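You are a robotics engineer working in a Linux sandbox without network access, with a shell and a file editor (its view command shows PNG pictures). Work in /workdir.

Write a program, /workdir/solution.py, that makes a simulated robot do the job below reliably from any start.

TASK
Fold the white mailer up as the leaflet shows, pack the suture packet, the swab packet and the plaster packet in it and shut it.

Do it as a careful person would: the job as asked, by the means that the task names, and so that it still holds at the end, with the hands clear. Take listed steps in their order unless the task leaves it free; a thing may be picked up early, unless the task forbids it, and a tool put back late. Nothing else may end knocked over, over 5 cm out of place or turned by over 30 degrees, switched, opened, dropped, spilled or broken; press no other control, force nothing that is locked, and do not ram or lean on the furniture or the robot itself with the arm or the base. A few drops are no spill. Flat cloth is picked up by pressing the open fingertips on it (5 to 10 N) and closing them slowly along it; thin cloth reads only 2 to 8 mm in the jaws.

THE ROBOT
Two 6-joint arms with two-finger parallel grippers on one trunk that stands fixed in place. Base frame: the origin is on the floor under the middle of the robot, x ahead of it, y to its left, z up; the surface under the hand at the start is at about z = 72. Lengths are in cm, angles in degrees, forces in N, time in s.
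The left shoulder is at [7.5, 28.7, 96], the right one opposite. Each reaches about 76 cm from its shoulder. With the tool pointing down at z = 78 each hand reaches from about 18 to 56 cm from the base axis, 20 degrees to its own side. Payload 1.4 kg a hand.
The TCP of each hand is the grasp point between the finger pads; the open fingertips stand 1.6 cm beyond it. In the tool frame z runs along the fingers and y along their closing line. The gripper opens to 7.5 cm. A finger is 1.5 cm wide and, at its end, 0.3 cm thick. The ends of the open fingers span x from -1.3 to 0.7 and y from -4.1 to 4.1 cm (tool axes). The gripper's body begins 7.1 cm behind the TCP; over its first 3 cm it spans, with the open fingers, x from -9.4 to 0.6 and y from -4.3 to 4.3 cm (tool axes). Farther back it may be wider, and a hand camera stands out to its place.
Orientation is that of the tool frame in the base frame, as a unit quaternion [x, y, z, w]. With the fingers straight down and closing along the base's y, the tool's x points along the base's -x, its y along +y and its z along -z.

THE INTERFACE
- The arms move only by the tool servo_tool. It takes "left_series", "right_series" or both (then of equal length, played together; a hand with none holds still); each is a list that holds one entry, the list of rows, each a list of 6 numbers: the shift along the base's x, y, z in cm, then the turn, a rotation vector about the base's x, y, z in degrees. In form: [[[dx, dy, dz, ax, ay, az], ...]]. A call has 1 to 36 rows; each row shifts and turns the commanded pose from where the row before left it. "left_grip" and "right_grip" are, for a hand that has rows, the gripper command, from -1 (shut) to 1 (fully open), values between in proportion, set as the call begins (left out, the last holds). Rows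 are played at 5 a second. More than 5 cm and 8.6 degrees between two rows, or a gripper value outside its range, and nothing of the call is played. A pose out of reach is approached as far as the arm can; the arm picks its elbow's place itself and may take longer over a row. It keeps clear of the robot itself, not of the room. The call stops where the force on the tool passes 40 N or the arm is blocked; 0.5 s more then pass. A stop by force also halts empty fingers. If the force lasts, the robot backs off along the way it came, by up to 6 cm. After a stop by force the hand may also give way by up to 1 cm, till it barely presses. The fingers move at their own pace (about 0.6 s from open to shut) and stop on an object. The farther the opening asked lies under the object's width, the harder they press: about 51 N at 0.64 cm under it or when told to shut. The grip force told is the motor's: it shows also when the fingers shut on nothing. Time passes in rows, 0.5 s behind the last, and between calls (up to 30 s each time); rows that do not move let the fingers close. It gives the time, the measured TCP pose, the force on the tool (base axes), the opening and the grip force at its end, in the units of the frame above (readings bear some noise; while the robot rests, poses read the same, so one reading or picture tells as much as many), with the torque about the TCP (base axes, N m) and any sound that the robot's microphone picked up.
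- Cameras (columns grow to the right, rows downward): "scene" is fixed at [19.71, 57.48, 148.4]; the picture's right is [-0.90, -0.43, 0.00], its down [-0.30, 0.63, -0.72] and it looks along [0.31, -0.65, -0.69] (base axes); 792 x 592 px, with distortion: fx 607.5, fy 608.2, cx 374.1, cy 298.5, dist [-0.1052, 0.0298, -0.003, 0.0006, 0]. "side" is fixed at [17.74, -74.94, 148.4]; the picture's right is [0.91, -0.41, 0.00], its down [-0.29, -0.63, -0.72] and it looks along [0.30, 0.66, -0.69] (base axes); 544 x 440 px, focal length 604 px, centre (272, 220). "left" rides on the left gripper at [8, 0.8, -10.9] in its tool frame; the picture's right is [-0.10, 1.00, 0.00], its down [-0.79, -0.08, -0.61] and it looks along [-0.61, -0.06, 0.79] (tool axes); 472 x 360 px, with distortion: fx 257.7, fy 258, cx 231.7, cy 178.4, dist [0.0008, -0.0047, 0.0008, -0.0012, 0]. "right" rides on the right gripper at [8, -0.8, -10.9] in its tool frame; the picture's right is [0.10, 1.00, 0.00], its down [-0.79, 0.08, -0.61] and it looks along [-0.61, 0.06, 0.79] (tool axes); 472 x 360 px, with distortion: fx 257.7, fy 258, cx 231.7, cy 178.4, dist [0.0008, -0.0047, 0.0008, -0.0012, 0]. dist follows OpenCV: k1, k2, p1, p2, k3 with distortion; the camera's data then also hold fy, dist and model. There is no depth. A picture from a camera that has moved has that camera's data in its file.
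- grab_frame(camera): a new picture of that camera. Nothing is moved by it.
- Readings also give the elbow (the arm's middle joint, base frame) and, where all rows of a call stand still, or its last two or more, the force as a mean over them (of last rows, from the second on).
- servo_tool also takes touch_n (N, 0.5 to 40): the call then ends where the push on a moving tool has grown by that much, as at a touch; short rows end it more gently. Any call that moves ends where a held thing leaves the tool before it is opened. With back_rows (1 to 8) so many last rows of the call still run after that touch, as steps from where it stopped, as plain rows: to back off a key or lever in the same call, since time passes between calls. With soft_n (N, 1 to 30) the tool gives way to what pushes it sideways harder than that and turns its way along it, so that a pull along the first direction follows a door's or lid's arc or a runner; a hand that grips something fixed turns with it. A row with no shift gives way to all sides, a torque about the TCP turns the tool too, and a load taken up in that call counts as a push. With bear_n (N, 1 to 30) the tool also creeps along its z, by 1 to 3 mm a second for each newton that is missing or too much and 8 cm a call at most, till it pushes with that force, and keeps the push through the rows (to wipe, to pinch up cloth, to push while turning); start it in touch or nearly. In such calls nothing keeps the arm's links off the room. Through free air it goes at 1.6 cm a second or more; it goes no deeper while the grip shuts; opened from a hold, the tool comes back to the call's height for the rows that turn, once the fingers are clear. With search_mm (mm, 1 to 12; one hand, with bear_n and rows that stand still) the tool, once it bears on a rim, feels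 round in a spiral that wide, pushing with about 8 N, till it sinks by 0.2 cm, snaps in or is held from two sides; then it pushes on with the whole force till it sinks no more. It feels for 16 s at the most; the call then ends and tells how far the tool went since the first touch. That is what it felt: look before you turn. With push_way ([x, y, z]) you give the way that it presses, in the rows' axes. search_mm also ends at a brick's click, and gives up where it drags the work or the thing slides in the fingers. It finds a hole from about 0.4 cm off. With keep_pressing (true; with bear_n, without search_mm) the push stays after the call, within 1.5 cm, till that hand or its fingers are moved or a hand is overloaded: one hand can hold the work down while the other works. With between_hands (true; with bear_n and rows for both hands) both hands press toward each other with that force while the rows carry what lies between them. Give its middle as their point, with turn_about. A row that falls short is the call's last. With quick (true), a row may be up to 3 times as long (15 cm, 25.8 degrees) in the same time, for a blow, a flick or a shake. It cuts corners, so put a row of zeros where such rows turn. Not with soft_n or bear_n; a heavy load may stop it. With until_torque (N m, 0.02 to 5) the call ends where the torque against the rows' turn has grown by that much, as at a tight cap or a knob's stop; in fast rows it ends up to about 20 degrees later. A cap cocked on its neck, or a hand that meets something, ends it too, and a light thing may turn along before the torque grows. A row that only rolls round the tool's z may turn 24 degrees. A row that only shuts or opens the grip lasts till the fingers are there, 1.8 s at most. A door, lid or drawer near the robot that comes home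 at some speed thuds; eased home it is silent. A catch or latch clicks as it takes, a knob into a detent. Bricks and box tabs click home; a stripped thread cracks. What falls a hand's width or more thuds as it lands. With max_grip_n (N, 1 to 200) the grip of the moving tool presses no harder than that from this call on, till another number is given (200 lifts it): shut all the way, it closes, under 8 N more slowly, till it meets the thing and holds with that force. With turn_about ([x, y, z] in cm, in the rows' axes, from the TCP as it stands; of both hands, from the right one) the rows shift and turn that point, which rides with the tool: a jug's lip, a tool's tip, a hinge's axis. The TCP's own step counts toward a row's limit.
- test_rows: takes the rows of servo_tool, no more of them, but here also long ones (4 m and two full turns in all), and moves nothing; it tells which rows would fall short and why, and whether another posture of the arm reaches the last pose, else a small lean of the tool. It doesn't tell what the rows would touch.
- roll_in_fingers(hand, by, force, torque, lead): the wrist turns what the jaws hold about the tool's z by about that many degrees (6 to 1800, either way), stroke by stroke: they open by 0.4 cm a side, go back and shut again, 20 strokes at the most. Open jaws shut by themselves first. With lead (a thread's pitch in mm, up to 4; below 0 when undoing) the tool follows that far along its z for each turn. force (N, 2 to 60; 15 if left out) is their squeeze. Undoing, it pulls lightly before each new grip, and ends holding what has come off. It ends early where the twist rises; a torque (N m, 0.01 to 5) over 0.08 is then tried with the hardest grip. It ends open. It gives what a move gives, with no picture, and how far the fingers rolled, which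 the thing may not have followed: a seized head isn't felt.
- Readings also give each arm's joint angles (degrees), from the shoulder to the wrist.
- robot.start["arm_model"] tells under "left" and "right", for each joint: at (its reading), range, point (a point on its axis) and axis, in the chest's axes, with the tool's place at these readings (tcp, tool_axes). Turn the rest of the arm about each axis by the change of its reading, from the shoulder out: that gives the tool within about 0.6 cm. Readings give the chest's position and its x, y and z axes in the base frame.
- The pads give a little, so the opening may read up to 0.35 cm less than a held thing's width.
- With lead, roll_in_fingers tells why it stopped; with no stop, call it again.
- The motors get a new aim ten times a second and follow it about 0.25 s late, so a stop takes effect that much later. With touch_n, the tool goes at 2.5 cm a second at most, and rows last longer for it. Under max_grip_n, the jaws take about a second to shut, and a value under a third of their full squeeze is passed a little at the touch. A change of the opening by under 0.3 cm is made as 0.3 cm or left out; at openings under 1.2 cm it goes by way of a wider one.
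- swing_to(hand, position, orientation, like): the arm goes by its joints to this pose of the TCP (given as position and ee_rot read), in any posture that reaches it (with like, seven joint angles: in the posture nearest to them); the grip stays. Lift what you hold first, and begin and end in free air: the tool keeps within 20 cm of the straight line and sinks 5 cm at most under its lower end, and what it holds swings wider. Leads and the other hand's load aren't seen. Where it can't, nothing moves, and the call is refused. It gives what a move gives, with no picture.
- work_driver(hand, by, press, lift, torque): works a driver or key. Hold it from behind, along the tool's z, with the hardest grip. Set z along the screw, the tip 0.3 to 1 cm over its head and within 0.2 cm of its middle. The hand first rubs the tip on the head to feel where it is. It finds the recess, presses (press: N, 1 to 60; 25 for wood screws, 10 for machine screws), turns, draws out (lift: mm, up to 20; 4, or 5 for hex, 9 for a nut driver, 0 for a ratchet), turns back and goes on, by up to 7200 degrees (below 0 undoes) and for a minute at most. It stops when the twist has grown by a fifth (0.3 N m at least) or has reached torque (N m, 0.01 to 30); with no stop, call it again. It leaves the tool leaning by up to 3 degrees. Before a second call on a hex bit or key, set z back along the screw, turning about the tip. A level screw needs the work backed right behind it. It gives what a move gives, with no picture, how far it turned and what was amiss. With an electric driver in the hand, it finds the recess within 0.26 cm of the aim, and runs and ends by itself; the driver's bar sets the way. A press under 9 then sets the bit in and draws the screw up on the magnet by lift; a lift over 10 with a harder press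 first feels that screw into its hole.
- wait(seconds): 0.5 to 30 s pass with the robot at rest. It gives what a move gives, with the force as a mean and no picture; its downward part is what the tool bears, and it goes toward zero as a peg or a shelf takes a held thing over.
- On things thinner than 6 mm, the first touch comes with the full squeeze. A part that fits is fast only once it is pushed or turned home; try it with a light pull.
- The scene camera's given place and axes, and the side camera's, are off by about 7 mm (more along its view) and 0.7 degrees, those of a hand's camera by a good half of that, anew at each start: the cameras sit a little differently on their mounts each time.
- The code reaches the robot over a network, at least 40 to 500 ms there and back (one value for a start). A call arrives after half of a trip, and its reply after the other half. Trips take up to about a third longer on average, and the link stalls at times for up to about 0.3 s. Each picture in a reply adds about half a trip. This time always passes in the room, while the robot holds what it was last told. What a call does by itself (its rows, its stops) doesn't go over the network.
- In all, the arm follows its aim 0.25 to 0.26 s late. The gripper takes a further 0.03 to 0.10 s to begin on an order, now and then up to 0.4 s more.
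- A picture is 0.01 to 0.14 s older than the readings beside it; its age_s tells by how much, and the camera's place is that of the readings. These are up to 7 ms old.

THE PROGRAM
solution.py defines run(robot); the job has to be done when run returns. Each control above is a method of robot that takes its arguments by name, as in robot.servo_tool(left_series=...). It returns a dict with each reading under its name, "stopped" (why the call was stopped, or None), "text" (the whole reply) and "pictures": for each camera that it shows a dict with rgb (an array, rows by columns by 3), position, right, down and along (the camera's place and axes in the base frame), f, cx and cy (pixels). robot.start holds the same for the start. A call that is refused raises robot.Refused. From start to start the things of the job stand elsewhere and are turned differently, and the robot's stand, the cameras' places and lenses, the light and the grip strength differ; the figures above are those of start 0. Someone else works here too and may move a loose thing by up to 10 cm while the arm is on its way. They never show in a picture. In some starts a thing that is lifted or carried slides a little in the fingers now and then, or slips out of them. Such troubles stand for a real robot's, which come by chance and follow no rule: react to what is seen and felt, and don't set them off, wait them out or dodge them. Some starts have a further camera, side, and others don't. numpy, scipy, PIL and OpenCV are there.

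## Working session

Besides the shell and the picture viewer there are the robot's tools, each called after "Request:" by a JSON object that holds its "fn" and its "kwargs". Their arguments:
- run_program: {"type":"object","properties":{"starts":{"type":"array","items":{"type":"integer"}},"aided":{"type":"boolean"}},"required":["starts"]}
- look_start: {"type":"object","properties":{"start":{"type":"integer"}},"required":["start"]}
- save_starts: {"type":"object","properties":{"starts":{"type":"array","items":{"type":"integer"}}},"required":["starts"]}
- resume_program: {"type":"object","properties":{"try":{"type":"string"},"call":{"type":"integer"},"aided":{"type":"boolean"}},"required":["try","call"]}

Start 0 reads:
t: 0.0
left_position: [26.32, 8.0, 99.39]
left_ee_rot: [0.005, 1.0, 0.001, 0.008]
left_wrist_force: [0.0, 0.1, -0.6]
left_ft_torque: [-0.04, -0.04, 0.01]
left_opening: 7.5
left_grasp_force: 0.1
left_joint angles: [42.1, 12.5, 0.0, 87.4, 79.6, 90.6, 41.5]
left_elbow: [11.69, 24.81, 121.8]
right_position: [30.71, -13.39, 101.1]
right_ee_rot: [-0.005, 1.0, -0.003, 0.004]
right_wrist_force: [-0.2, -0.4, -1.1]
right_ft_torque: [0.04, -0.03, 0.0]
right_opening: 7.5
right_grasp_force: 0.1
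right_joint angles: [30.0, 14.2, 0.0, 81.4, 84.2, 90.5, 29.4]
right_elbow: [13.3, -25.81, 121.61]
chest position: [-0.01, -0.01, 96.01]
chest axes: [[1.0, 0.0, 0.0], [0.0, 1.0, 0.0], [0.0, 0.0, 1.0]]
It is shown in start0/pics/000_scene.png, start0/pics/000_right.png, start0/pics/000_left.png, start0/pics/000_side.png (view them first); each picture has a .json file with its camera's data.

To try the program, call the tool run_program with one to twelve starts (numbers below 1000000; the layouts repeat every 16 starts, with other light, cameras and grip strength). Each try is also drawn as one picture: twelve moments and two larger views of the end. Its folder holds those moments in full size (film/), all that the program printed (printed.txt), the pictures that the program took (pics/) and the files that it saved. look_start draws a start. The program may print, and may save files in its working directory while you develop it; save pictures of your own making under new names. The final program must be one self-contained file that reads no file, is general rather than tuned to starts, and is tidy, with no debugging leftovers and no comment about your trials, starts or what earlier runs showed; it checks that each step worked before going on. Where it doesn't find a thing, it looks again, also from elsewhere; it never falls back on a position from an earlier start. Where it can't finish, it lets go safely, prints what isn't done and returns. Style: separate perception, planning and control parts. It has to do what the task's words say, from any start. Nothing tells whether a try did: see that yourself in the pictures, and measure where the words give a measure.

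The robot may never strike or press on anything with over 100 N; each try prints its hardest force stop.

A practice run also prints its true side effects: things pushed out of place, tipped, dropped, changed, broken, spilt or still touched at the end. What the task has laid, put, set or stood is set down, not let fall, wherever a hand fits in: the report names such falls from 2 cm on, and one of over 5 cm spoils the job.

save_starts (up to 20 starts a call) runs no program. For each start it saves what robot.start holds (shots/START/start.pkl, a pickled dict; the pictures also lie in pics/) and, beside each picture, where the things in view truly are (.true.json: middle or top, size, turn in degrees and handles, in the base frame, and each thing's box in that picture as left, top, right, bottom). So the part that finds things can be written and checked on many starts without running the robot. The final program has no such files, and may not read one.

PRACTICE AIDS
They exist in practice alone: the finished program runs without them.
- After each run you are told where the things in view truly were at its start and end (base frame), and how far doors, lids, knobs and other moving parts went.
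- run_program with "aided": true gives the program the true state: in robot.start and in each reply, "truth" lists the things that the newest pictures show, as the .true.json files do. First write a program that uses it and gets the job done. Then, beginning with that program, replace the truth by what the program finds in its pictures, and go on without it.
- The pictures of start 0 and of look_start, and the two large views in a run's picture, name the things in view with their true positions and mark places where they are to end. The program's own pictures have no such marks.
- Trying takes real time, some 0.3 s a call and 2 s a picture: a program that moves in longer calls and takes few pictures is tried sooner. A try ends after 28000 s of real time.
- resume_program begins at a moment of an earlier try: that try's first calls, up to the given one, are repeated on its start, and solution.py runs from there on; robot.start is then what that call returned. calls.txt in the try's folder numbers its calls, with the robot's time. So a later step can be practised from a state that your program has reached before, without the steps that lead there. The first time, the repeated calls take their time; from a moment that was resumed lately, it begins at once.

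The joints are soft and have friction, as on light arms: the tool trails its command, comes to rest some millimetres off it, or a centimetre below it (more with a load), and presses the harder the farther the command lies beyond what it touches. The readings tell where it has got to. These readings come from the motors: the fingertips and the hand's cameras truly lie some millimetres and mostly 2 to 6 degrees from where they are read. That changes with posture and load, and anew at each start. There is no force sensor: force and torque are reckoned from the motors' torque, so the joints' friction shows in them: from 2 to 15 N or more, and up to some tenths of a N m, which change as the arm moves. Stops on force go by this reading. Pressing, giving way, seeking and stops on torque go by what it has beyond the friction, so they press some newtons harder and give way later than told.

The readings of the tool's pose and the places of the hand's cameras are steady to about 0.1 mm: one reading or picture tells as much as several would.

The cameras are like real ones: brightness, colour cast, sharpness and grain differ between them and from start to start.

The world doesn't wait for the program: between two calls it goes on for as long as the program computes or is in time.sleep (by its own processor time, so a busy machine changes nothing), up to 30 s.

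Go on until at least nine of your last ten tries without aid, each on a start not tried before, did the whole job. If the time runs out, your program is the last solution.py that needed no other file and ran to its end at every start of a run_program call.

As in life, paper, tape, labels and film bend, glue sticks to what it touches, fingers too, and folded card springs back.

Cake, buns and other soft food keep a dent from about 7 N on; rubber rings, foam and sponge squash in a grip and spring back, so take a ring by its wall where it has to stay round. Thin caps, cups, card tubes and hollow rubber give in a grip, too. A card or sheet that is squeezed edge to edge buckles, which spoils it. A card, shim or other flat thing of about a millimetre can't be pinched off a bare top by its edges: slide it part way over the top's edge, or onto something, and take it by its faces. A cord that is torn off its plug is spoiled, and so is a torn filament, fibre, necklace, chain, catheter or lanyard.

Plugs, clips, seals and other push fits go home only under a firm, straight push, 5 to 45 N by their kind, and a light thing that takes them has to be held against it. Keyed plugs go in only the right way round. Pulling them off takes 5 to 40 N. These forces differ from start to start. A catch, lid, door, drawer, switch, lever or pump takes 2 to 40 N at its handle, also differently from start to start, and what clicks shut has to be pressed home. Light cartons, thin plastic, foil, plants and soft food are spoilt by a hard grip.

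```bash
cd /workdir; ls -laR . | head -60; for f in start0/pics/*.json; do echo $f; cat $f; echo; done; nproc; free -g; python3 -c "import cv2, scipy, numpy; print(cv2.__version__, scipy.__version__, numpy.__version__)"
```

```text
.:
total 16
drwxr-xr-x  4 agent agent 4096 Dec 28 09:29 .
drwxr-xr-x 22 root  root  4096 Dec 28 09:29 ..
drwxr-xr-x  2 agent agent 4096 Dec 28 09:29 pics
drwxr-xr-x  3 agent agent 4096 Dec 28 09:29 start0

./pics:
total 8
drwxr-xr-x 2 agent agent 4096 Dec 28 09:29 .
drwxr-xr-x 4 agent agent 4096 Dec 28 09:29 ..

./start0:
total 12
drwxr-xr-x 3 agent agent 4096 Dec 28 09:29 .
drwxr-xr-x 4 agent agent 4096 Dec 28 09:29 ..
drwxr-xr-x 2 agent agent 4096 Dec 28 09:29 pics

./start0/pics:
total 1472
drwxr-xr-x 2 agent agent   4096 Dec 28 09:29 .
drwxr-xr-x 3 agent agent   4096 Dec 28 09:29 ..
-rw-r--r-- 1 agent agent    272 Jan  1  1970 000_left.json
-rw-r--r-- 1 agent agent 241789 Jan  1  1970 000_left.png
-rw-r--r-- 1 agent agent    275 Jan  1  1970 000_right.json
-rw-r--r-- 1 agent agent 232029 Jan  1  1970 000_right.png
-rw-r--r-- 1 agent agent    273 Jan  1  1970 000_scene.json
-rw-r--r-- 1 agent agent 596811 Jan  1  1970 000_scene.png
-rw-r--r-- 1 agent agent    193 Jan  1  1970 000_side.json
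-rw-r--r-- 1 agent agent 405110 Jan  1  1970 000_side.png
start0/pics/000_left.json
{"position": [18.07, 8.68, 110.36], "right": [0.1077, 0.9941, 0.003], "down": [0.7767, -0.086, 0.624], "along": [0.6206, -0.0649, -0.7814], "f": 257.7, "cx": 231.7, "cy": 178.4, "fy": 258.0, "dist": [0.0008, -0.0047, 0.0008, -0.0012, 0], "model": "radial", "age_s": 0.039}
start0/pics/000_right.json
{"position": [22.64, -14.26, 112.03], "right": [-0.1087, 0.9941, -0.0068], "down": [0.7817, 0.0896, 0.617], "along": [0.614, 0.0617, -0.7869], "f": 257.7, "cx": 231.7, "cy": 178.4, "fy": 258.0, "dist": [0.0008, -0.0047, 0.0008, -0.0012, 0], "model": "radial", "age_s": 0.034}
start0/pics/000_scene.json
{"position": [19.71, 57.48, 148.4], "right": [-0.904, -0.4274, 0.0], "down": [-0.2969, 0.6279, -0.7194], "along": [0.3075, -0.6504, -0.6946], "f": 607.5, "cx": 374.1, "cy": 298.5, "fy": 608.2, "dist": [-0.1052, 0.0298, -0.003, 0.0006, 0], "model": "radial", "age_s": 0.043}
start0/pics/000_side.json
{"position": [17.74, -74.94, 148.4], "right": [0.9112, -0.412, 0.0], "down": [-0.2863, -0.6333, -0.719], "along": [0.2962, 0.6552, -0.695], "f": 604.4, "cx": 272.0, "cy": 220.0, "age_s": 0.023}
2
               total        used        free      shared  buff/cache   available
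Mem:               3           0           3           0           0           3
Swap:              0           0           0
4.12.0 1.16.1 2.3.5
```

View /workdir/start0/pics/000_scene.png

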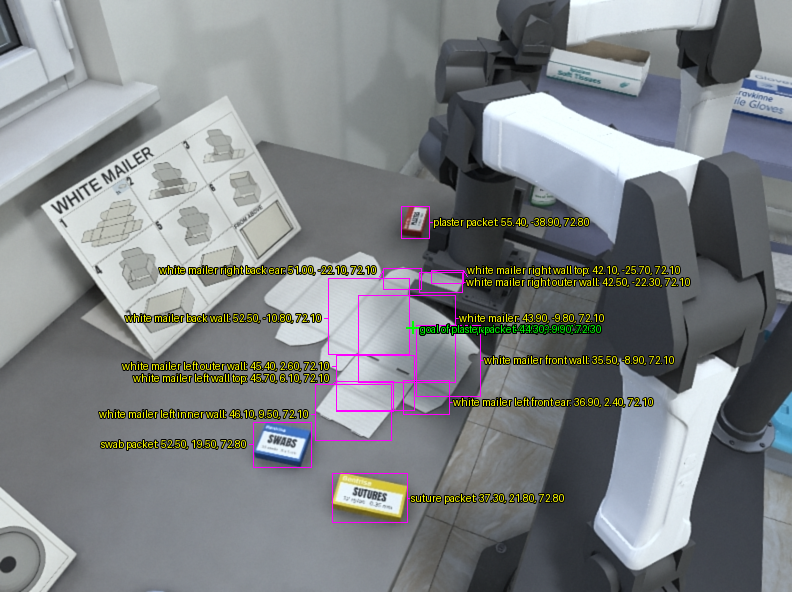

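View /workdir/start0/pics/000_right.png

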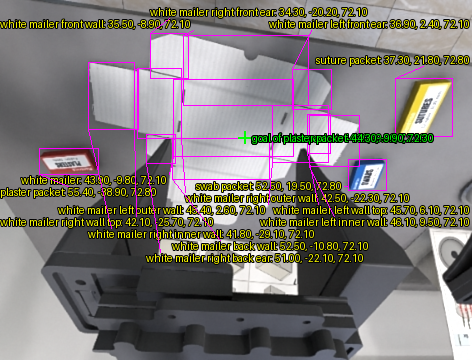

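View /workdir/start0/pics/000_left.png

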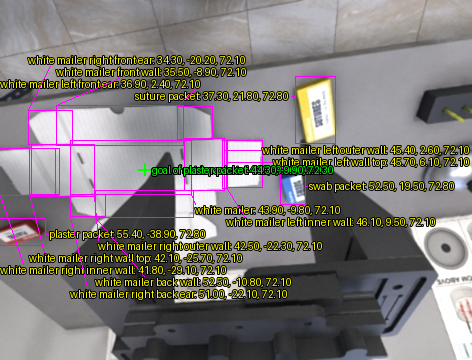

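View /workdir/start0/pics/000_side.png

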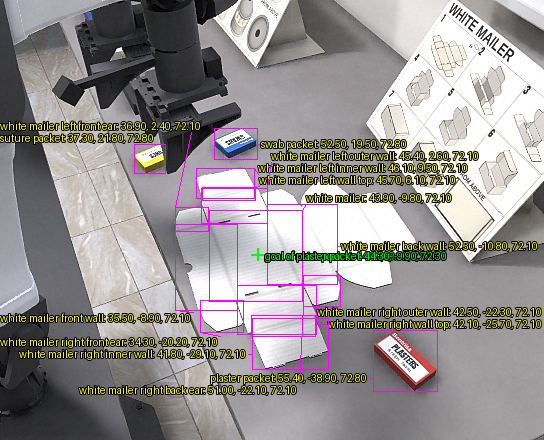

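Request:
{"fn": "save_starts", "kwargs": {"starts": [0,1,2,3,4,5,6,7,8,9,10,11,12,13,14,15]}}

```text
shots/0: start.pkl, pics/000_scene.true.json, pics/000_right.true.json, pics/000_left.true.json, pics/000_side.true.json
shots/1: start.pkl, pics/000_scene.true.json, pics/000_right.true.json, pics/000_left.true.json, pics/000_side.true.json
shots/2: start.pkl, pics/000_scene.true.json, pics/000_right.true.json, pics/000_left.true.json, pics/000_side.true.json
shots/3: start.pkl, pics/000_scene.true.json, pics/000_right.true.json, pics/000_left.true.json, pics/000_side.true.json
shots/4: start.pkl, pics/000_scene.true.json, pics/000_right.true.json, pics/000_left.true.json, pics/000_side.true.json
shots/5: start.pkl, pics/000_scene.true.json, pics/000_right.true.json, pics/000_left.true.json, pics/000_side.true.json
shots/6: start.pkl, pics/000_scene.true.json, pics/000_right.true.json, pics/000_left.true.json, pics/000_side.true.json
shots/7: start.pkl, pics/000_scene.true.json, pics/000_right.true.json, pics/000_left.true.json, pics/000_side.true.json
shots/8: start.pkl, pics/000_scene.true.json, pics/000_right.true.json, pics/000_left.true.json, pics/000_side.true.json
shots/9: start.pkl, pics/000_scene.true.json, pics/000_right.true.json, pics/000_left.true.json, pics/000_side.true.json
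shots/10: start.pkl, pics/000_scene.true.json, pics/000_right.true.json, pics/000_left.true.json, pics/000_side.true.json
shots/11: start.pkl, pics/000_scene.true.json, pics/000_right.true.json, pics/000_left.true.json, pics/000_side.true.json
shots/12: start.pkl, pics/000_scene.true.json, pics/000_right.true.json, pics/000_left.true.json, pics/000_side.true.json
shots/13: start.pkl, pics/000_scene.true.json, pics/000_right.true.json, pics/000_left.true.json, pics/000_side.true.json
shots/14: start.pkl, pics/000_scene.true.json, pics/000_right.true.json, pics/000_left.true.json, pics/000_side.true.json
shots/15: start.pkl, pics/000_scene.true.json, pics/000_right.true.json, pics/000_left.true.json, pics/000_side.true.json
```

```bash
cd /workdir; ls shots/0 shots/0/pics; cat shots/0/pics/000_scene.true.json; python3 -c "
import pickle
s=pickle.load(open('shots/0/start.pkl','rb'))
for k,v in s.items():
    if k=='pictures':
        for c,p in v.items(): print(c,{a:(b if a!='rgb' else b.shape) for a,b in p.items()})
    else: print(k,':',v)
"
```

```text
shots/0:
pics
start.pkl

shots/0/pics:
000_left.json
000_left.png
000_left.true.json
000_right.json
000_right.png
000_right.true.json
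000_scene.json
000_scene.png
000_scene.true.json
000_side.json
000_side.png
000_side.true.json
{"time_s": 0.0, "things": [{"name": "white mailer", "centre": [43.9, -9.8, 72.1], "size": [18.6, 10.8, 0.3], "yaw": -96.0, "tilt": 0, "foot_top_z": [72.0, 72.3], "box": [358, 295, 455, 382]}, {"name": "suture packet", "centre": [37.3, 21.8, 72.8], "size": [9.5, 4.8, 1.6], "yaw": -168.0, "tilt": 0, "foot_top_z": [72.0, 73.6], "box": [332, 473, 407, 522]}, {"name": "white mailer inside", "top": [44.3, -9.9, 72.3], "size": [14.2, 8.1], "yaw": -96.0}, {"name": "swab packet", "centre": [52.5, 19.5, 72.8], "size": [7.0, 5.4, 1.6], "yaw": -168.0, "tilt": 0, "foot_top_z": [72.0, 73.6], "box": [253, 422, 311, 467]}, {"name": "plaster packet", "centre": [55.4, -38.9, 72.8], "size": [8.5, 4.2, 1.6], "yaw": -78.0, "tilt": 0, "foot_top_z": [72.0, 73.6], "box": [401, 206, 429, 238]}, {"name": "white mailer left front ear", "centre": [36.9, 2.4, 72.1], "handles": [[37.5, 4.2, 72.1]], "moves": "turns", "axis": [0.99, -0.11, 0.0], "pivot": [36.4, 0.1, 72.1], "now": -0.0, "shut_open": [90.0, 0.0], "box": [403, 380, 449, 414]}, {"name": "white mailer front wall", "centre": [35.5, -8.9, 72.1], "moves": "turns", "axis": [0.11, 0.99, 0.0], "pivot": [38.6, -9.2, 72.1], "now": 0.0, "shut_open": [90.0, 0.0], "box": [416, 325, 480, 396]}, {"name": "white mailer right front ear", "centre": [34.3, -20.2, 72.1], "handles": [[34.5, -22.0, 72.1]], "moves": "turns", "axis": [-0.99, 0.11, 0.0], "pivot": [34.4, -17.8, 72.1], "now": -0.0, "shut_open": [90.0, 0.0]}, {"name": "white mailer right outer wall", "centre": [42.5, -22.3, 72.1], "moves": "turns", "axis": [-0.99, 0.11, 0.0], "pivot": [42.9, -19.1, 72.1], "now": -0.0, "shut_open": [90.0, 0.0], "box": [419, 272, 462, 292]}, {"name": "white mailer left wall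 top", "centre": [45.7, 6.1, 72.1], "moves": "turns", "axis": [0.99, -0.11, 0.0], "pivot": [45.7, 5.7, 72.1], "now": 0.0, "shut_open": [90.0, 0.0], "box": [336, 381, 393, 411]}, {"name": "white mailer left inner wall", "centre": [46.1, 9.5, 72.1], "handles": [[46.4, 11.8, 72.1]], "moves": "turns", "axis": [0.99, -0.11, 0.0], "pivot": [45.8, 6.4, 72.1], "now": 0.0, "shut_open": [90.0, 0.0], "box": [315, 384, 391, 440]}, {"name": "white mailer left outer wall", "centre": [45.4, 2.6, 72.1], "moves": "turns", "axis": [0.99, -0.11, 0.0], "pivot": [45.0, -0.6, 72.1], "now": -0.0, "shut_open": [90.0, 0.0], "box": [336, 355, 414, 410]}, {"name": "white mailer right wall top", "centre": [42.1, -25.7, 72.1], "moves": "turns", "axis": [-0.99, 0.11, 0.0], "pivot": [42.2, -25.4, 72.1], "now": 0.0, "shut_open": [90.0, 0.0], "box": [431, 270, 463, 283]}, {"name": "white mailer right inner wall", "centre": [41.8, -29.1, 72.1], "handles": [[41.5, -31.4, 72.1]], "moves": "turns", "axis": [-0.99, 0.11, 0.0], "pivot": [42.1, -26.0, 72.1], "now": 0.0, "shut_open": [90.0, 0.0]}, {"name": "white mailer back wall", "centre": [52.5, -10.8, 72.1], "moves": "turns", "axis": [-0.11, -0.99, 0.0], "pivot": [49.3, -10.4, 72.1], "now": -0.0, "shut_open": [90.0, 0.0], "box": [328, 278, 409, 354]}, {"name": "white mailer right back ear", "centre": [51.0, -22.1, 72.1], "handles": [[50.4, -23.8, 72.1]], "moves": "turns", "axis": [-0.99, 0.11, 0.0], "pivot": [51.5, -19.7, 72.1], "now": 0.0, "shut_open": [90.0, 0.0], "box": [383, 268, 421, 289]}]}stopped : None
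text : t: 0.0
left_position: [26.32, 8.0, 99.39]
left_ee_rot: [0.005, 1.0, 0.001, 0.008]
left_wrist_force: [0.0, 0.1, -0.6]
left_ft_torque: [-0.04, -0.04, 0.01]
left_opening: 7.5
left_grasp_force: 0.1
left_joint angles: [42.1, 12.5, 0.0, 87.4, 79.6, 90.6, 41.5]
left_elbow: [11.69, 24.81, 121.8]
right_position: [30.71, -13.39, 101.1]
right_ee_rot: [-0.005, 1.0, -0.003, 0.004]
right_wrist_force: [-0.2, -0.4, -1.1]
right_ft_torque: [0.04, -0.03, 0.0]
right_opening: 7.5
right_grasp_force: 0.1
right_joint angles: [30.0, 14.2, 0.0, 81.4, 84.2, 90.5, 29.4]
right_elbow: [13.3, -25.81, 121.61]
chest position: [-0.01, -0.01, 96.01]
chest axes: [[1.0, 0.0, 0.0], [0.0, 1.0, 0.0], [0.0, 0.0, 1.0]]
t : 0.0
left_position : [26.32, 8.0, 99.39]
left_ee_rot : [0.005, 1.0, 0.001, 0.008]
left_wrist_force : [0.0, 0.1, -0.6]
left_ft_torque : [-0.04, -0.04, 0.01]
left_opening : 7.5
left_grasp_force : 0.1
left_joint angles : [42.1, 12.5, 0.0, 87.4, 79.6, 90.6, 41.5]
left_elbow : [11.69, 24.81, 121.8]
right_position : [30.71, -13.39, 101.1]
right_ee_rot : [-0.005, 1.0, -0.003, 0.004]
right_wrist_force : [-0.2, -0.4, -1.1]
right_ft_torque : [0.04, -0.03, 0.0]
right_opening : 7.5
right_grasp_force : 0.1
right_joint angles : [30.0, 14.2, 0.0, 81.4, 84.2, 90.5, 29.4]
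right_elbow : [13.3, -25.81, 121.61]
chest position : [-0.01, -0.01, 96.01]
chest axes : [[1.0, 0.0, 0.0], [0.0, 1.0, 0.0], [0.0, 0.0, 1.0]]
scene {'position': array([ 19.71,  57.48, 148.4 ]), 'right': array([-0.904 , -0.4274,  0.    ]), 'down': array([-0.2969,  0.6279, -0.7194]), 'along': array([ 0.3075, -0.6504, -0.6946]), 'f': 607.5, 'cx': 374.1, 'cy': 298.5, 'fy': 608.2, 'dist': array([-0.1052,  0.0298, -0.003 ,  0.0006,  0.    ]), 'model': 'radial', 'age_s': 0.043, 'rgb': (592, 792, 3)}
right {'position': array([ 22.64, -14.26, 112.03]), 'right': array([-0.1087,  0.9941, -0.0068]), 'down': array([0.7817, 0.0896, 0.617 ]), 'along': array([ 0.614 ,  0.0617, -0.7869]), 'f': 257.7, 'cx': 231.7, 'cy': 178.4, 'fy': 258.0, 'dist': array([ 0.0008, -0.0047,  0.0008, -0.0012,  0.    ]), 'model': 'radial', 'age_s': 0.034, 'rgb': (360, 472, 3)}
left {'position': array([ 18.07,   8.68, 110.36]), 'right': array([0.1077, 0.9941, 0.003 ]), 'down': array([ 0.7767, -0.086 ,  0.624 ]), 'along': array([ 0.6206, -0.0649, -0.7814]), 'f': 257.7, 'cx': 231.7, 'cy': 178.4, 'fy': 258.0, 'dist': array([ 0.0008, -0.0047,  0.0008, -0.0012,  0.    ]), 'model': 'radial', 'age_s': 0.039, 'rgb': (360, 472, 3)}
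side {'position': array([ 17.74, -74.94, 148.4 ]), 'right': array([ 0.9112, -0.412 ,  0.    ]), 'down': array([-0.2863, -0.6333, -0.719 ]), 'along': array([ 0.2962,  0.6552, -0.695 ]), 'f': 604.4, 'cx': 272.0, 'cy': 220.0, 'age_s': 0.023, 'rgb': (440, 544, 3)}
arm_model : {'left': {'at': [42.09, 12.51, 0.0, 87.36, 79.56, 90.64, 41.48], 'range': [[-148.0, 173.0], [-88.0, 118.0], [0.0, 0.0], [2.0, 175.0], [-88.0, 88.0], [2.0, 178.0], [-118.0, 118.0]], 'point': [[6.0, 30.0, -4.09], [7.48, 28.66, 0.0], [7.48, 28.66, 0.0], [11.73, 24.83, 25.77], [30.4, 7.96, 27.49], [33.39, 5.26, 20.13], [30.51, 7.91, 16.56]], 'axis': [[0.0, 0.0, -1.0], [0.6703, 0.7421, 0.0], [0.0, 0.0, 0.0], [0.6703, 0.7421, 0.0], [0.6703, 0.7421, 0.0], [0.7421, -0.6703, 0.0102], [-0.015, -0.0015, 0.9999]], 'slides': [False, False, False, False, False, False, False], 'tcp': [26.31, 7.98, 3.39], 'tool_axes': [[-0.9998, 0.0107, -0.015], [0.0106, 0.9999, 0.0016], [0.015, 0.0015, -0.9999]]}, 'right': {'at': [30.0, 14.21, 0.0, 81.37, 84.22, 90.48, 29.4], 'range': [[-148.0, 173.0], [-88.0, 118.0], [0.0, 0.0], [2.0, 175.0], [-88.0, 88.0], [2.0, 178.0], [-118.0, 118.0]], 'point': [[6.0, -30.0, -4.09], [7.73, -29.0, 0.0], [7.73, -29.0, 0.0], [13.34, -25.76, 25.59], [34.97, -13.27, 29.18], [38.41, -11.29, 21.79], [35.01, -13.28, 18.25]], 'axis': [[0.0, 0.0, 1.0], [-0.5, 0.866, 0.0], [0.0, 0.0, 0.0], [-0.5, 0.866, 0.0], [-0.5, 0.866, 0.0], [-0.866, -0.5, -0.0033], [0.007, -0.0055, -1.0]], 'slides': [False, False, False, False, False, False, False], 'tcp': [30.71, -13.4, 5.12], 'tool_axes': [[-0.9999, -0.0104, -0.007], [-0.0103, 0.9999, -0.0056], [0.007, -0.0055, -1.0]]}}
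```

```bash
cd /workdir; mkdir -p tmp; cat > tools_mosaic.py <<'EOF'
import pickle, cv2, numpy as np, sys
cam=sys.argv[1]; ids=list(map(int,sys.argv[3:]))
ims=[]
for i in ids:
    s=pickle.load(open(f'shots/{i}/start.pkl','rb'))
    if cam not in s['pictures']: print(i,'no',cam); continue
    im=s['pictures'][cam]['rgb'][:,:,::-1].copy()
    print(i, im.shape, list(s['pictures']))
    im=cv2.resize(im,(792,592))
    cv2.putText(im,str(i),(5,30),0,1,(0,0,255),2)
    ims.append(im)
while len(ims)%2: ims.append(ims[0]*0)
cv2.imwrite(sys.argv[2],np.vstack([np.hstack(ims[i:i+2]) for i in range(0,len(ims),2)]))
EOF
python3 tools_mosaic.py scene tmp/m0.png 0 1 2 3; python3 tools_mosaic.py scene tmp/m1.png 4 5 6 7;python3 tools_mosaic.py scene tmp/m2.png 8 9 10 11;python3 tools_mosaic.py scene tmp/m3.png 12 13 14 15
python3 - <<'EOF'
import json,glob
for i in range(16):
    th={}
    for f in glob.glob(f'/workdir/shots/{i}/pics/*.true.json'):
        for t in json.load(open(f))['things']: th[t['name']]=t
    print(i,[ (n.split()[0],t.get('centre'),t['size'],t['yaw']) for n,t in th.items() if 'size' in t and 'centre' in t])
    if i==0: print(list(th))
EOF
```

```text
0 (592, 792, 3) ['scene', 'right', 'left', 'side']
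1 (592, 792, 3) ['scene', 'right', 'left', 'side']
2 (592, 792, 3) ['scene', 'right', 'left', 'side']
3 (592, 792, 3) ['scene', 'right', 'left', 'side']
4 (592, 792, 3) ['scene', 'right', 'left', 'side']
5 (592, 792, 3) ['scene', 'right', 'left', 'side']
6 (592, 792, 3) ['scene', 'right', 'left', 'side']
7 (592, 792, 3) ['scene', 'right', 'left', 'side']
8 (592, 792, 3) ['scene', 'right', 'left', 'side']
9 (592, 792, 3) ['scene', 'right', 'left', 'side']
10 (592, 792, 3) ['scene', 'right', 'left', 'side']
11 (592, 792, 3) ['scene', 'right', 'left', 'side']
12 (592, 792, 3) ['scene', 'right', 'left', 'side']
13 (592, 792, 3) ['scene', 'right', 'left', 'side']
14 (592, 792, 3) ['scene', 'right', 'left', 'side']
15 (592, 792, 3) ['scene', 'right', 'left', 'side']
0 [('white', [43.9, -9.8, 72.1], [18.6, 10.8, 0.3], -96.0), ('suture', [37.3, 21.8, 72.8], [9.5, 4.8, 1.6], -168.0), ('swab', [52.5, 19.5, 72.8], [7.0, 5.4, 1.6], -168.0), ('plaster', [55.4, -38.9, 72.8], [8.5, 4.2, 1.6], -78.0)]
['white mailer', 'suture packet', 'white mailer inside', 'swab packet', 'plaster packet', 'white mailer left front ear', 'white mailer front wall', 'white mailer right front ear', 'white mailer right outer wall', 'white mailer left wall top', 'white mailer left inner wall', 'white mailer left outer wall', 'white mailer right wall top', 'white mailer right inner wall', 'white mailer back wall', 'white mailer right back ear']
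1 [('white', [38.6, -18.8, 72.1], [18.6, 10.8, 0.3], -83.0), ('suture', [59.6, 19.8, 72.8], [9.5, 4.8, 1.6], -78.0), ('swab', [58.6, 2.9, 72.8], [7.0, 5.4, 1.6], 59.0), ('plaster', [53.3, -44.8, 72.8], [8.5, 4.2, 1.6], -49.0), ('suture', [33.8, 51.1, 75.7], [0.5, 0.5, 6.2], -90.0)]
2 [('white', [34.4, 11.7, 72.1], [18.6, 10.8, 0.3], -78.0), ('suture', [40.5, 43.8, 72.8], [9.5, 4.8, 1.6], 6.0), ('swab', [51.6, 38.7, 72.8], [7.0, 5.4, 1.6], -119.0), ('plaster', [37.2, -29.3, 72.8], [8.5, 4.2, 1.6], -15.0)]
3 [('white', [35.3, 5.6, 72.1], [18.6, 10.8, 0.3], -92.0), ('suture', [37.5, 37.2, 72.8], [9.5, 4.8, 1.6], 17.0), ('swab', [58.9, 28.5, 72.8], [7.0, 5.4, 1.6], -123.0), ('plaster', [42.7, -40.2, 72.8], [8.5, 4.2, 1.6], -45.0), ('suture', [33.8, 46.1, 75.7], [0.5, 0.5, 6.2], -90.0), ('hank', [33.8, 53.5, 73.4], [19.0, 4.5, 2.8], -90.0), ('domed', [48.3, 55.0, 75.5], [11.0, 11.0, 7.0], -90.0)]
4 [('white', [50.7, -14.5, 72.1], [18.6, 10.8, 0.3], 94.0), ('suture', [48.2, 27.9, 72.8], [9.5, 4.8, 1.6], 141.0), ('swab', [56.6, 14.3, 72.8], [7.0, 5.4, 1.6], -147.0), ('plaster', [36.8, -46.1, 72.8], [8.5, 4.2, 1.6], -140.0)]
5 [('white', [40.7, 7.5, 72.1], [18.6, 10.8, 0.3], -67.0), ('suture', [37.7, 42.0, 72.8], [9.5, 4.8, 1.6], -28.0), ('swab', [54.5, 36.7, 72.8], [7.0, 5.4, 1.6], -62.0), ('plaster', [52.9, -21.1, 72.8], [8.5, 4.2, 1.6], -138.0)]
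6 [('white', [45.1, -14.3, 72.1], [18.6, 10.8, 0.3], -153.0), ('suture', [40.0, 10.7, 72.8], [9.5, 4.8, 1.6], 24.0), ('swab', [53.5, 21.8, 72.8], [7.0, 5.4, 1.6], -125.0), ('plaster', [38.5, -48.3, 72.8], [8.5, 4.2, 1.6], 135.0), ('suture', [38.8, 51.1, 75.7], [0.5, 0.5, 6.2], -90.0), ('hank', [38.8, 43.5, 73.4], [19.0, 4.5, 2.8], -90.0)]
7 [('white', [38.3, -6.4, 72.1], [18.6, 10.8, 0.3], -110.0), ('suture', [30.8, 24.3, 72.8], [9.5, 4.8, 1.6], 155.0), ('swab', [50.4, 27.7, 72.8], [7.0, 5.4, 1.6], 53.0), ('plaster', [54.0, -43.2, 72.8], [8.5, 4.2, 1.6], -11.0), ('suture', [28.8, 41.1, 75.7], [0.5, 0.5, 6.2], -90.0)]
8 [('white', [42.1, -14.9, 72.1], [18.6, 10.8, 0.3], -74.0), ('suture', [33.6, 25.2, 72.8], [9.5, 4.8, 1.6], -100.0), ('swab', [52.8, 10.4, 72.8], [7.0, 5.4, 1.6], -84.0), ('plaster', [39.6, -47.2, 72.8], [8.5, 4.2, 1.6], 67.0)]
9 [('white', [39.3, 10.5, 72.1], [18.6, 10.8, 0.3], -95.0), ('suture', [41.1, 48.0, 72.8], [9.5, 4.8, 1.6], -169.0), ('swab', [64.5, 25.7, 72.8], [7.0, 5.4, 1.6], 40.0), ('plaster', [42.7, -30.7, 72.8], [8.5, 4.2, 1.6], -121.0)]
10 [('white', [39.2, -7.0, 72.1], [18.6, 10.8, 0.3], -89.0), ('suture', [35.2, 26.6, 72.8], [9.5, 4.8, 1.6], 143.0), ('swab', [55.9, 17.0, 72.8], [7.0, 5.4, 1.6], -37.0), ('plaster', [63.1, -27.2, 72.8], [8.5, 4.2, 1.6], -47.0)]
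11 [('white', [44.1, -11.8, 72.1], [18.6, 10.8, 0.3], -88.0), ('suture', [49.0, 23.5, 72.8], [9.5, 4.8, 1.6], 33.0), ('swab', [56.5, 11.1, 72.8], [7.0, 5.4, 1.6], 153.0), ('plaster', [56.6, -41.6, 72.8], [8.5, 4.2, 1.6], 8.0)]
12 [('white', [49.3, -17.7, 72.1], [18.6, 10.8, 0.3], 16.0), ('suture', [40.4, 18.5, 72.8], [9.5, 4.8, 1.6], -80.0), ('swab', [55.3, 22.5, 72.8], [7.0, 5.4, 1.6], 41.0), ('plaster', [45.5, -42.3, 72.8], [8.5, 4.2, 1.6], -144.0)]
13 [('white', [36.0, -3.9, 72.1], [18.6, 10.8, 0.3], -109.0), ('suture', [47.2, 28.4, 72.8], [9.5, 4.8, 1.6], 91.0), ('swab', [31.7, 24.3, 72.8], [7.0, 5.4, 1.6], -169.0), ('plaster', [48.3, -36.0, 72.8], [8.5, 4.2, 1.6], 153.0)]
14 [('white', [35.9, 0.8, 72.1], [18.6, 10.8, 0.3], 35.0), ('suture', [53.6, 23.8, 72.8], [9.5, 4.8, 1.6], 65.0), ('swab', [40.7, 32.4, 72.8], [7.0, 5.4, 1.6], -175.0), ('plaster', [33.4, -43.9, 72.8], [8.5, 4.2, 1.6], -75.0)]
15 [('white', [34.0, 6.9, 72.1], [18.6, 10.8, 0.3], -90.0), ('suture', [25.6, 37.1, 72.8], [9.5, 4.8, 1.6], -93.0), ('swab', [53.2, 36.1, 72.8], [7.0, 5.4, 1.6], 165.0), ('plaster', [35.8, -24.4, 72.8], [8.5, 4.2, 1.6], 148.0)]
```

View /workdir/tmp/m0.png

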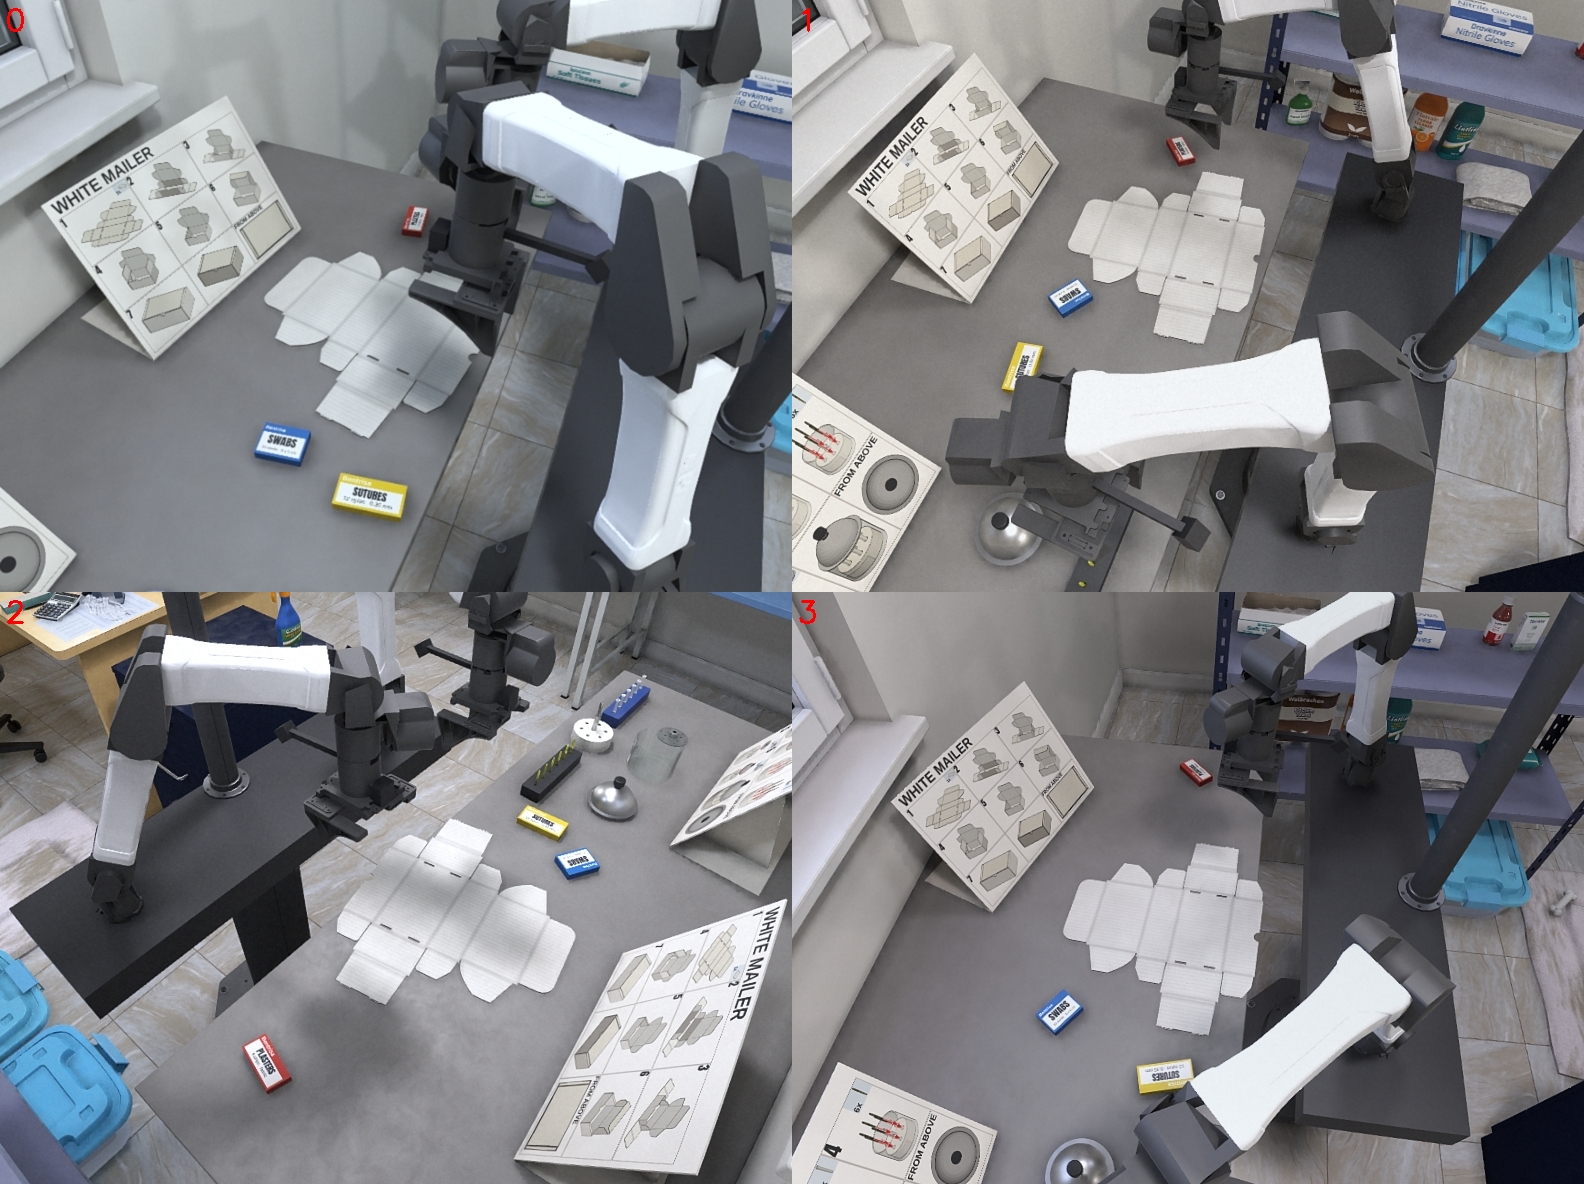

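View /workdir/tmp/m1.png

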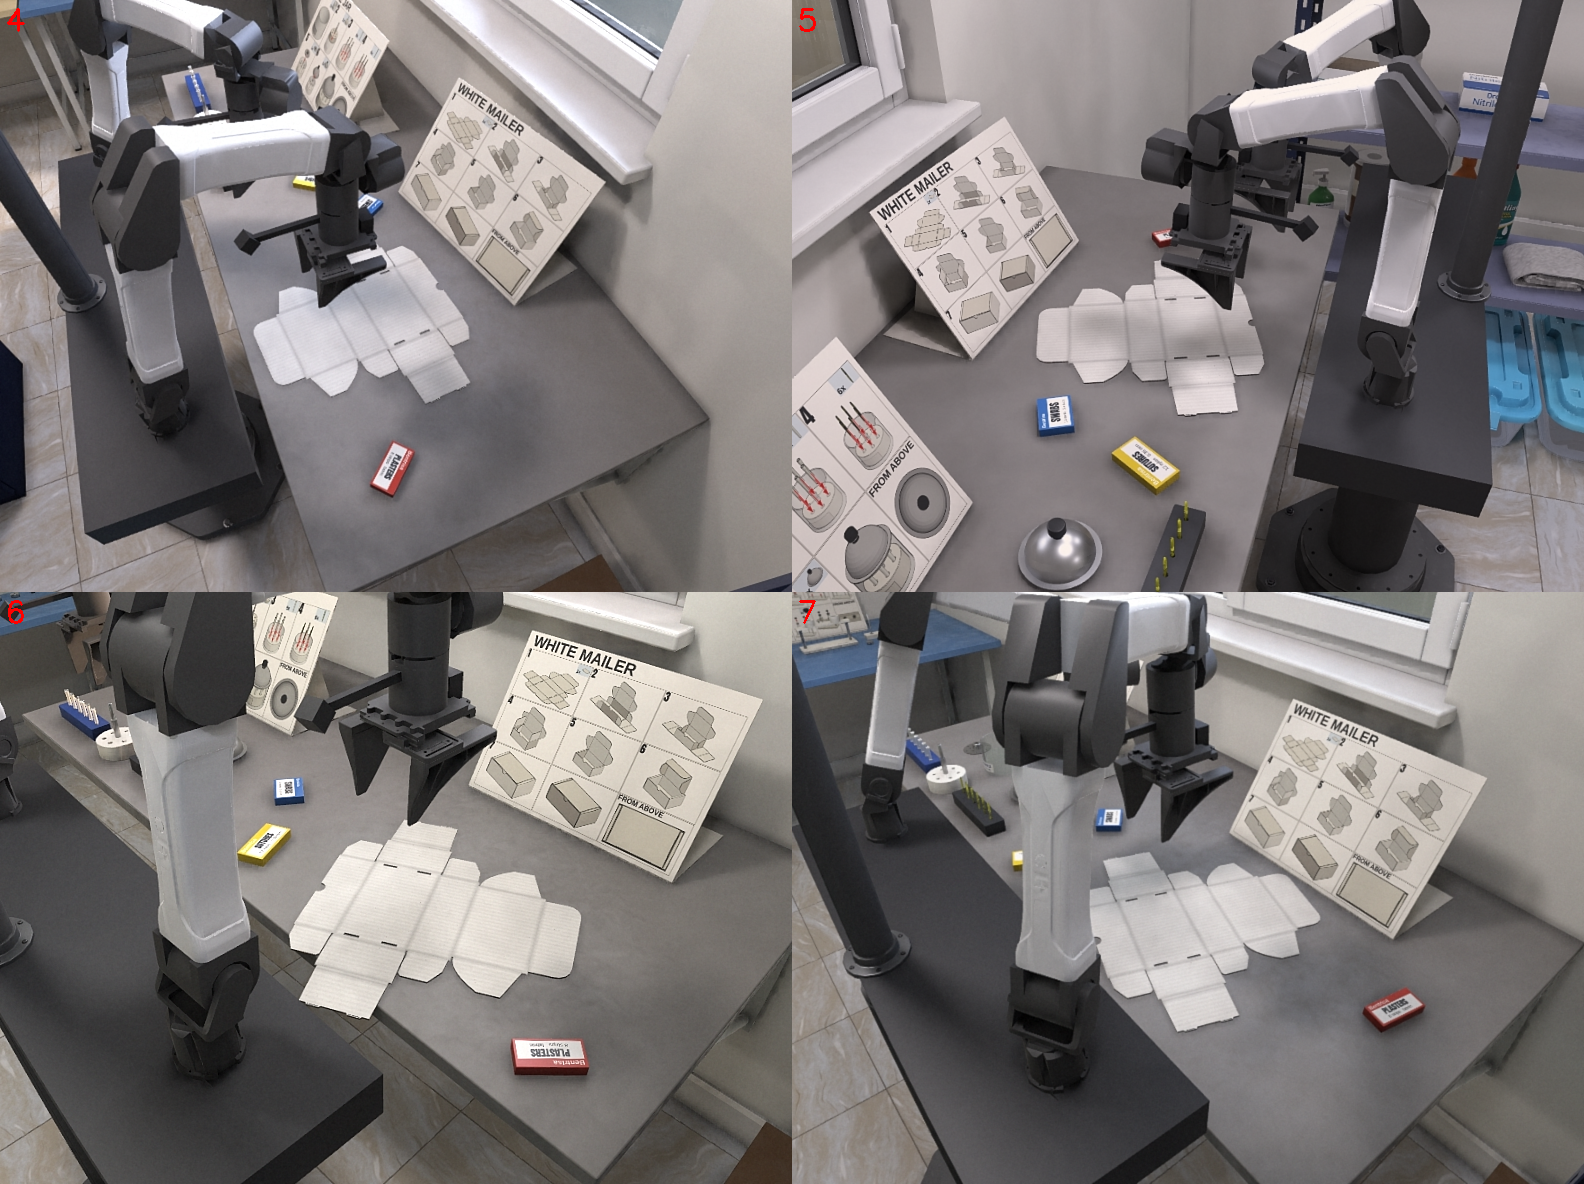

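View /workdir/tmp/m3.png

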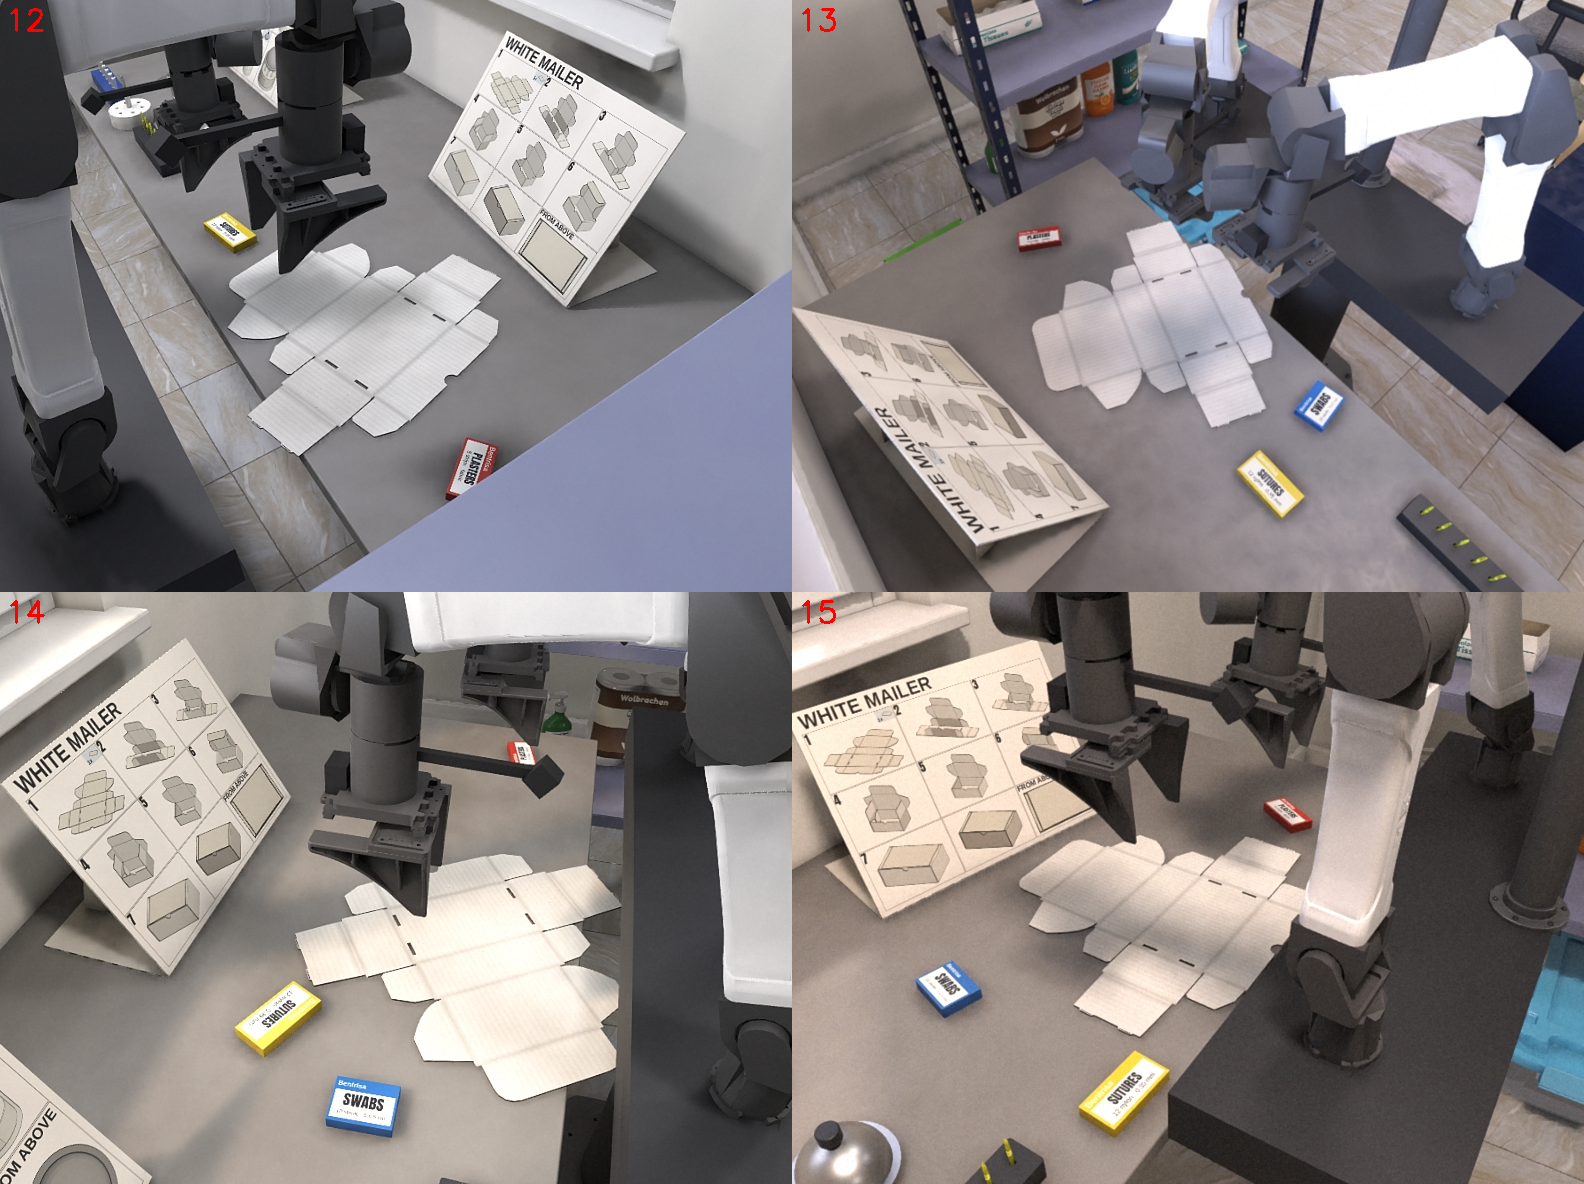

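```bash
cd /workdir; python3 - <<'EOF'
import pickle,cv2,numpy as np
out=[]
s=pickle.load(open('shots/6/start.pkl','rb')); im=s['pictures']['scene']['rgb'][:,:,::-1]
src=np.float32([[530,35],[763,107],[672,291],[470,194]])
H=cv2.getPerspectiveTransform(src,np.float32([[0,0],[1000,0],[1000,900],[0,900]]))
a=cv2.warpPerspective(im,H,(1000,900),flags=cv2.INTER_CUBIC)
s=pickle.load(open('shots/14/start.pkl','rb')); im=s['pictures']['scene']['rgb'][:,:,::-1]
src=np.float32([[0,190],[186,47],[291,205],[170,383]])
H=cv2.getPerspectiveTransform(src,np.float32([[0,0],[1000,0],[1000,900],[0,900]]))
b=cv2.warpPerspective(im,H,(1000,900),flags=cv2.INTER_CUBIC)
cv2.imwrite('tmp/leaf.png',np.hstack([a,b]))
EOF
```

```text
(no output)
```

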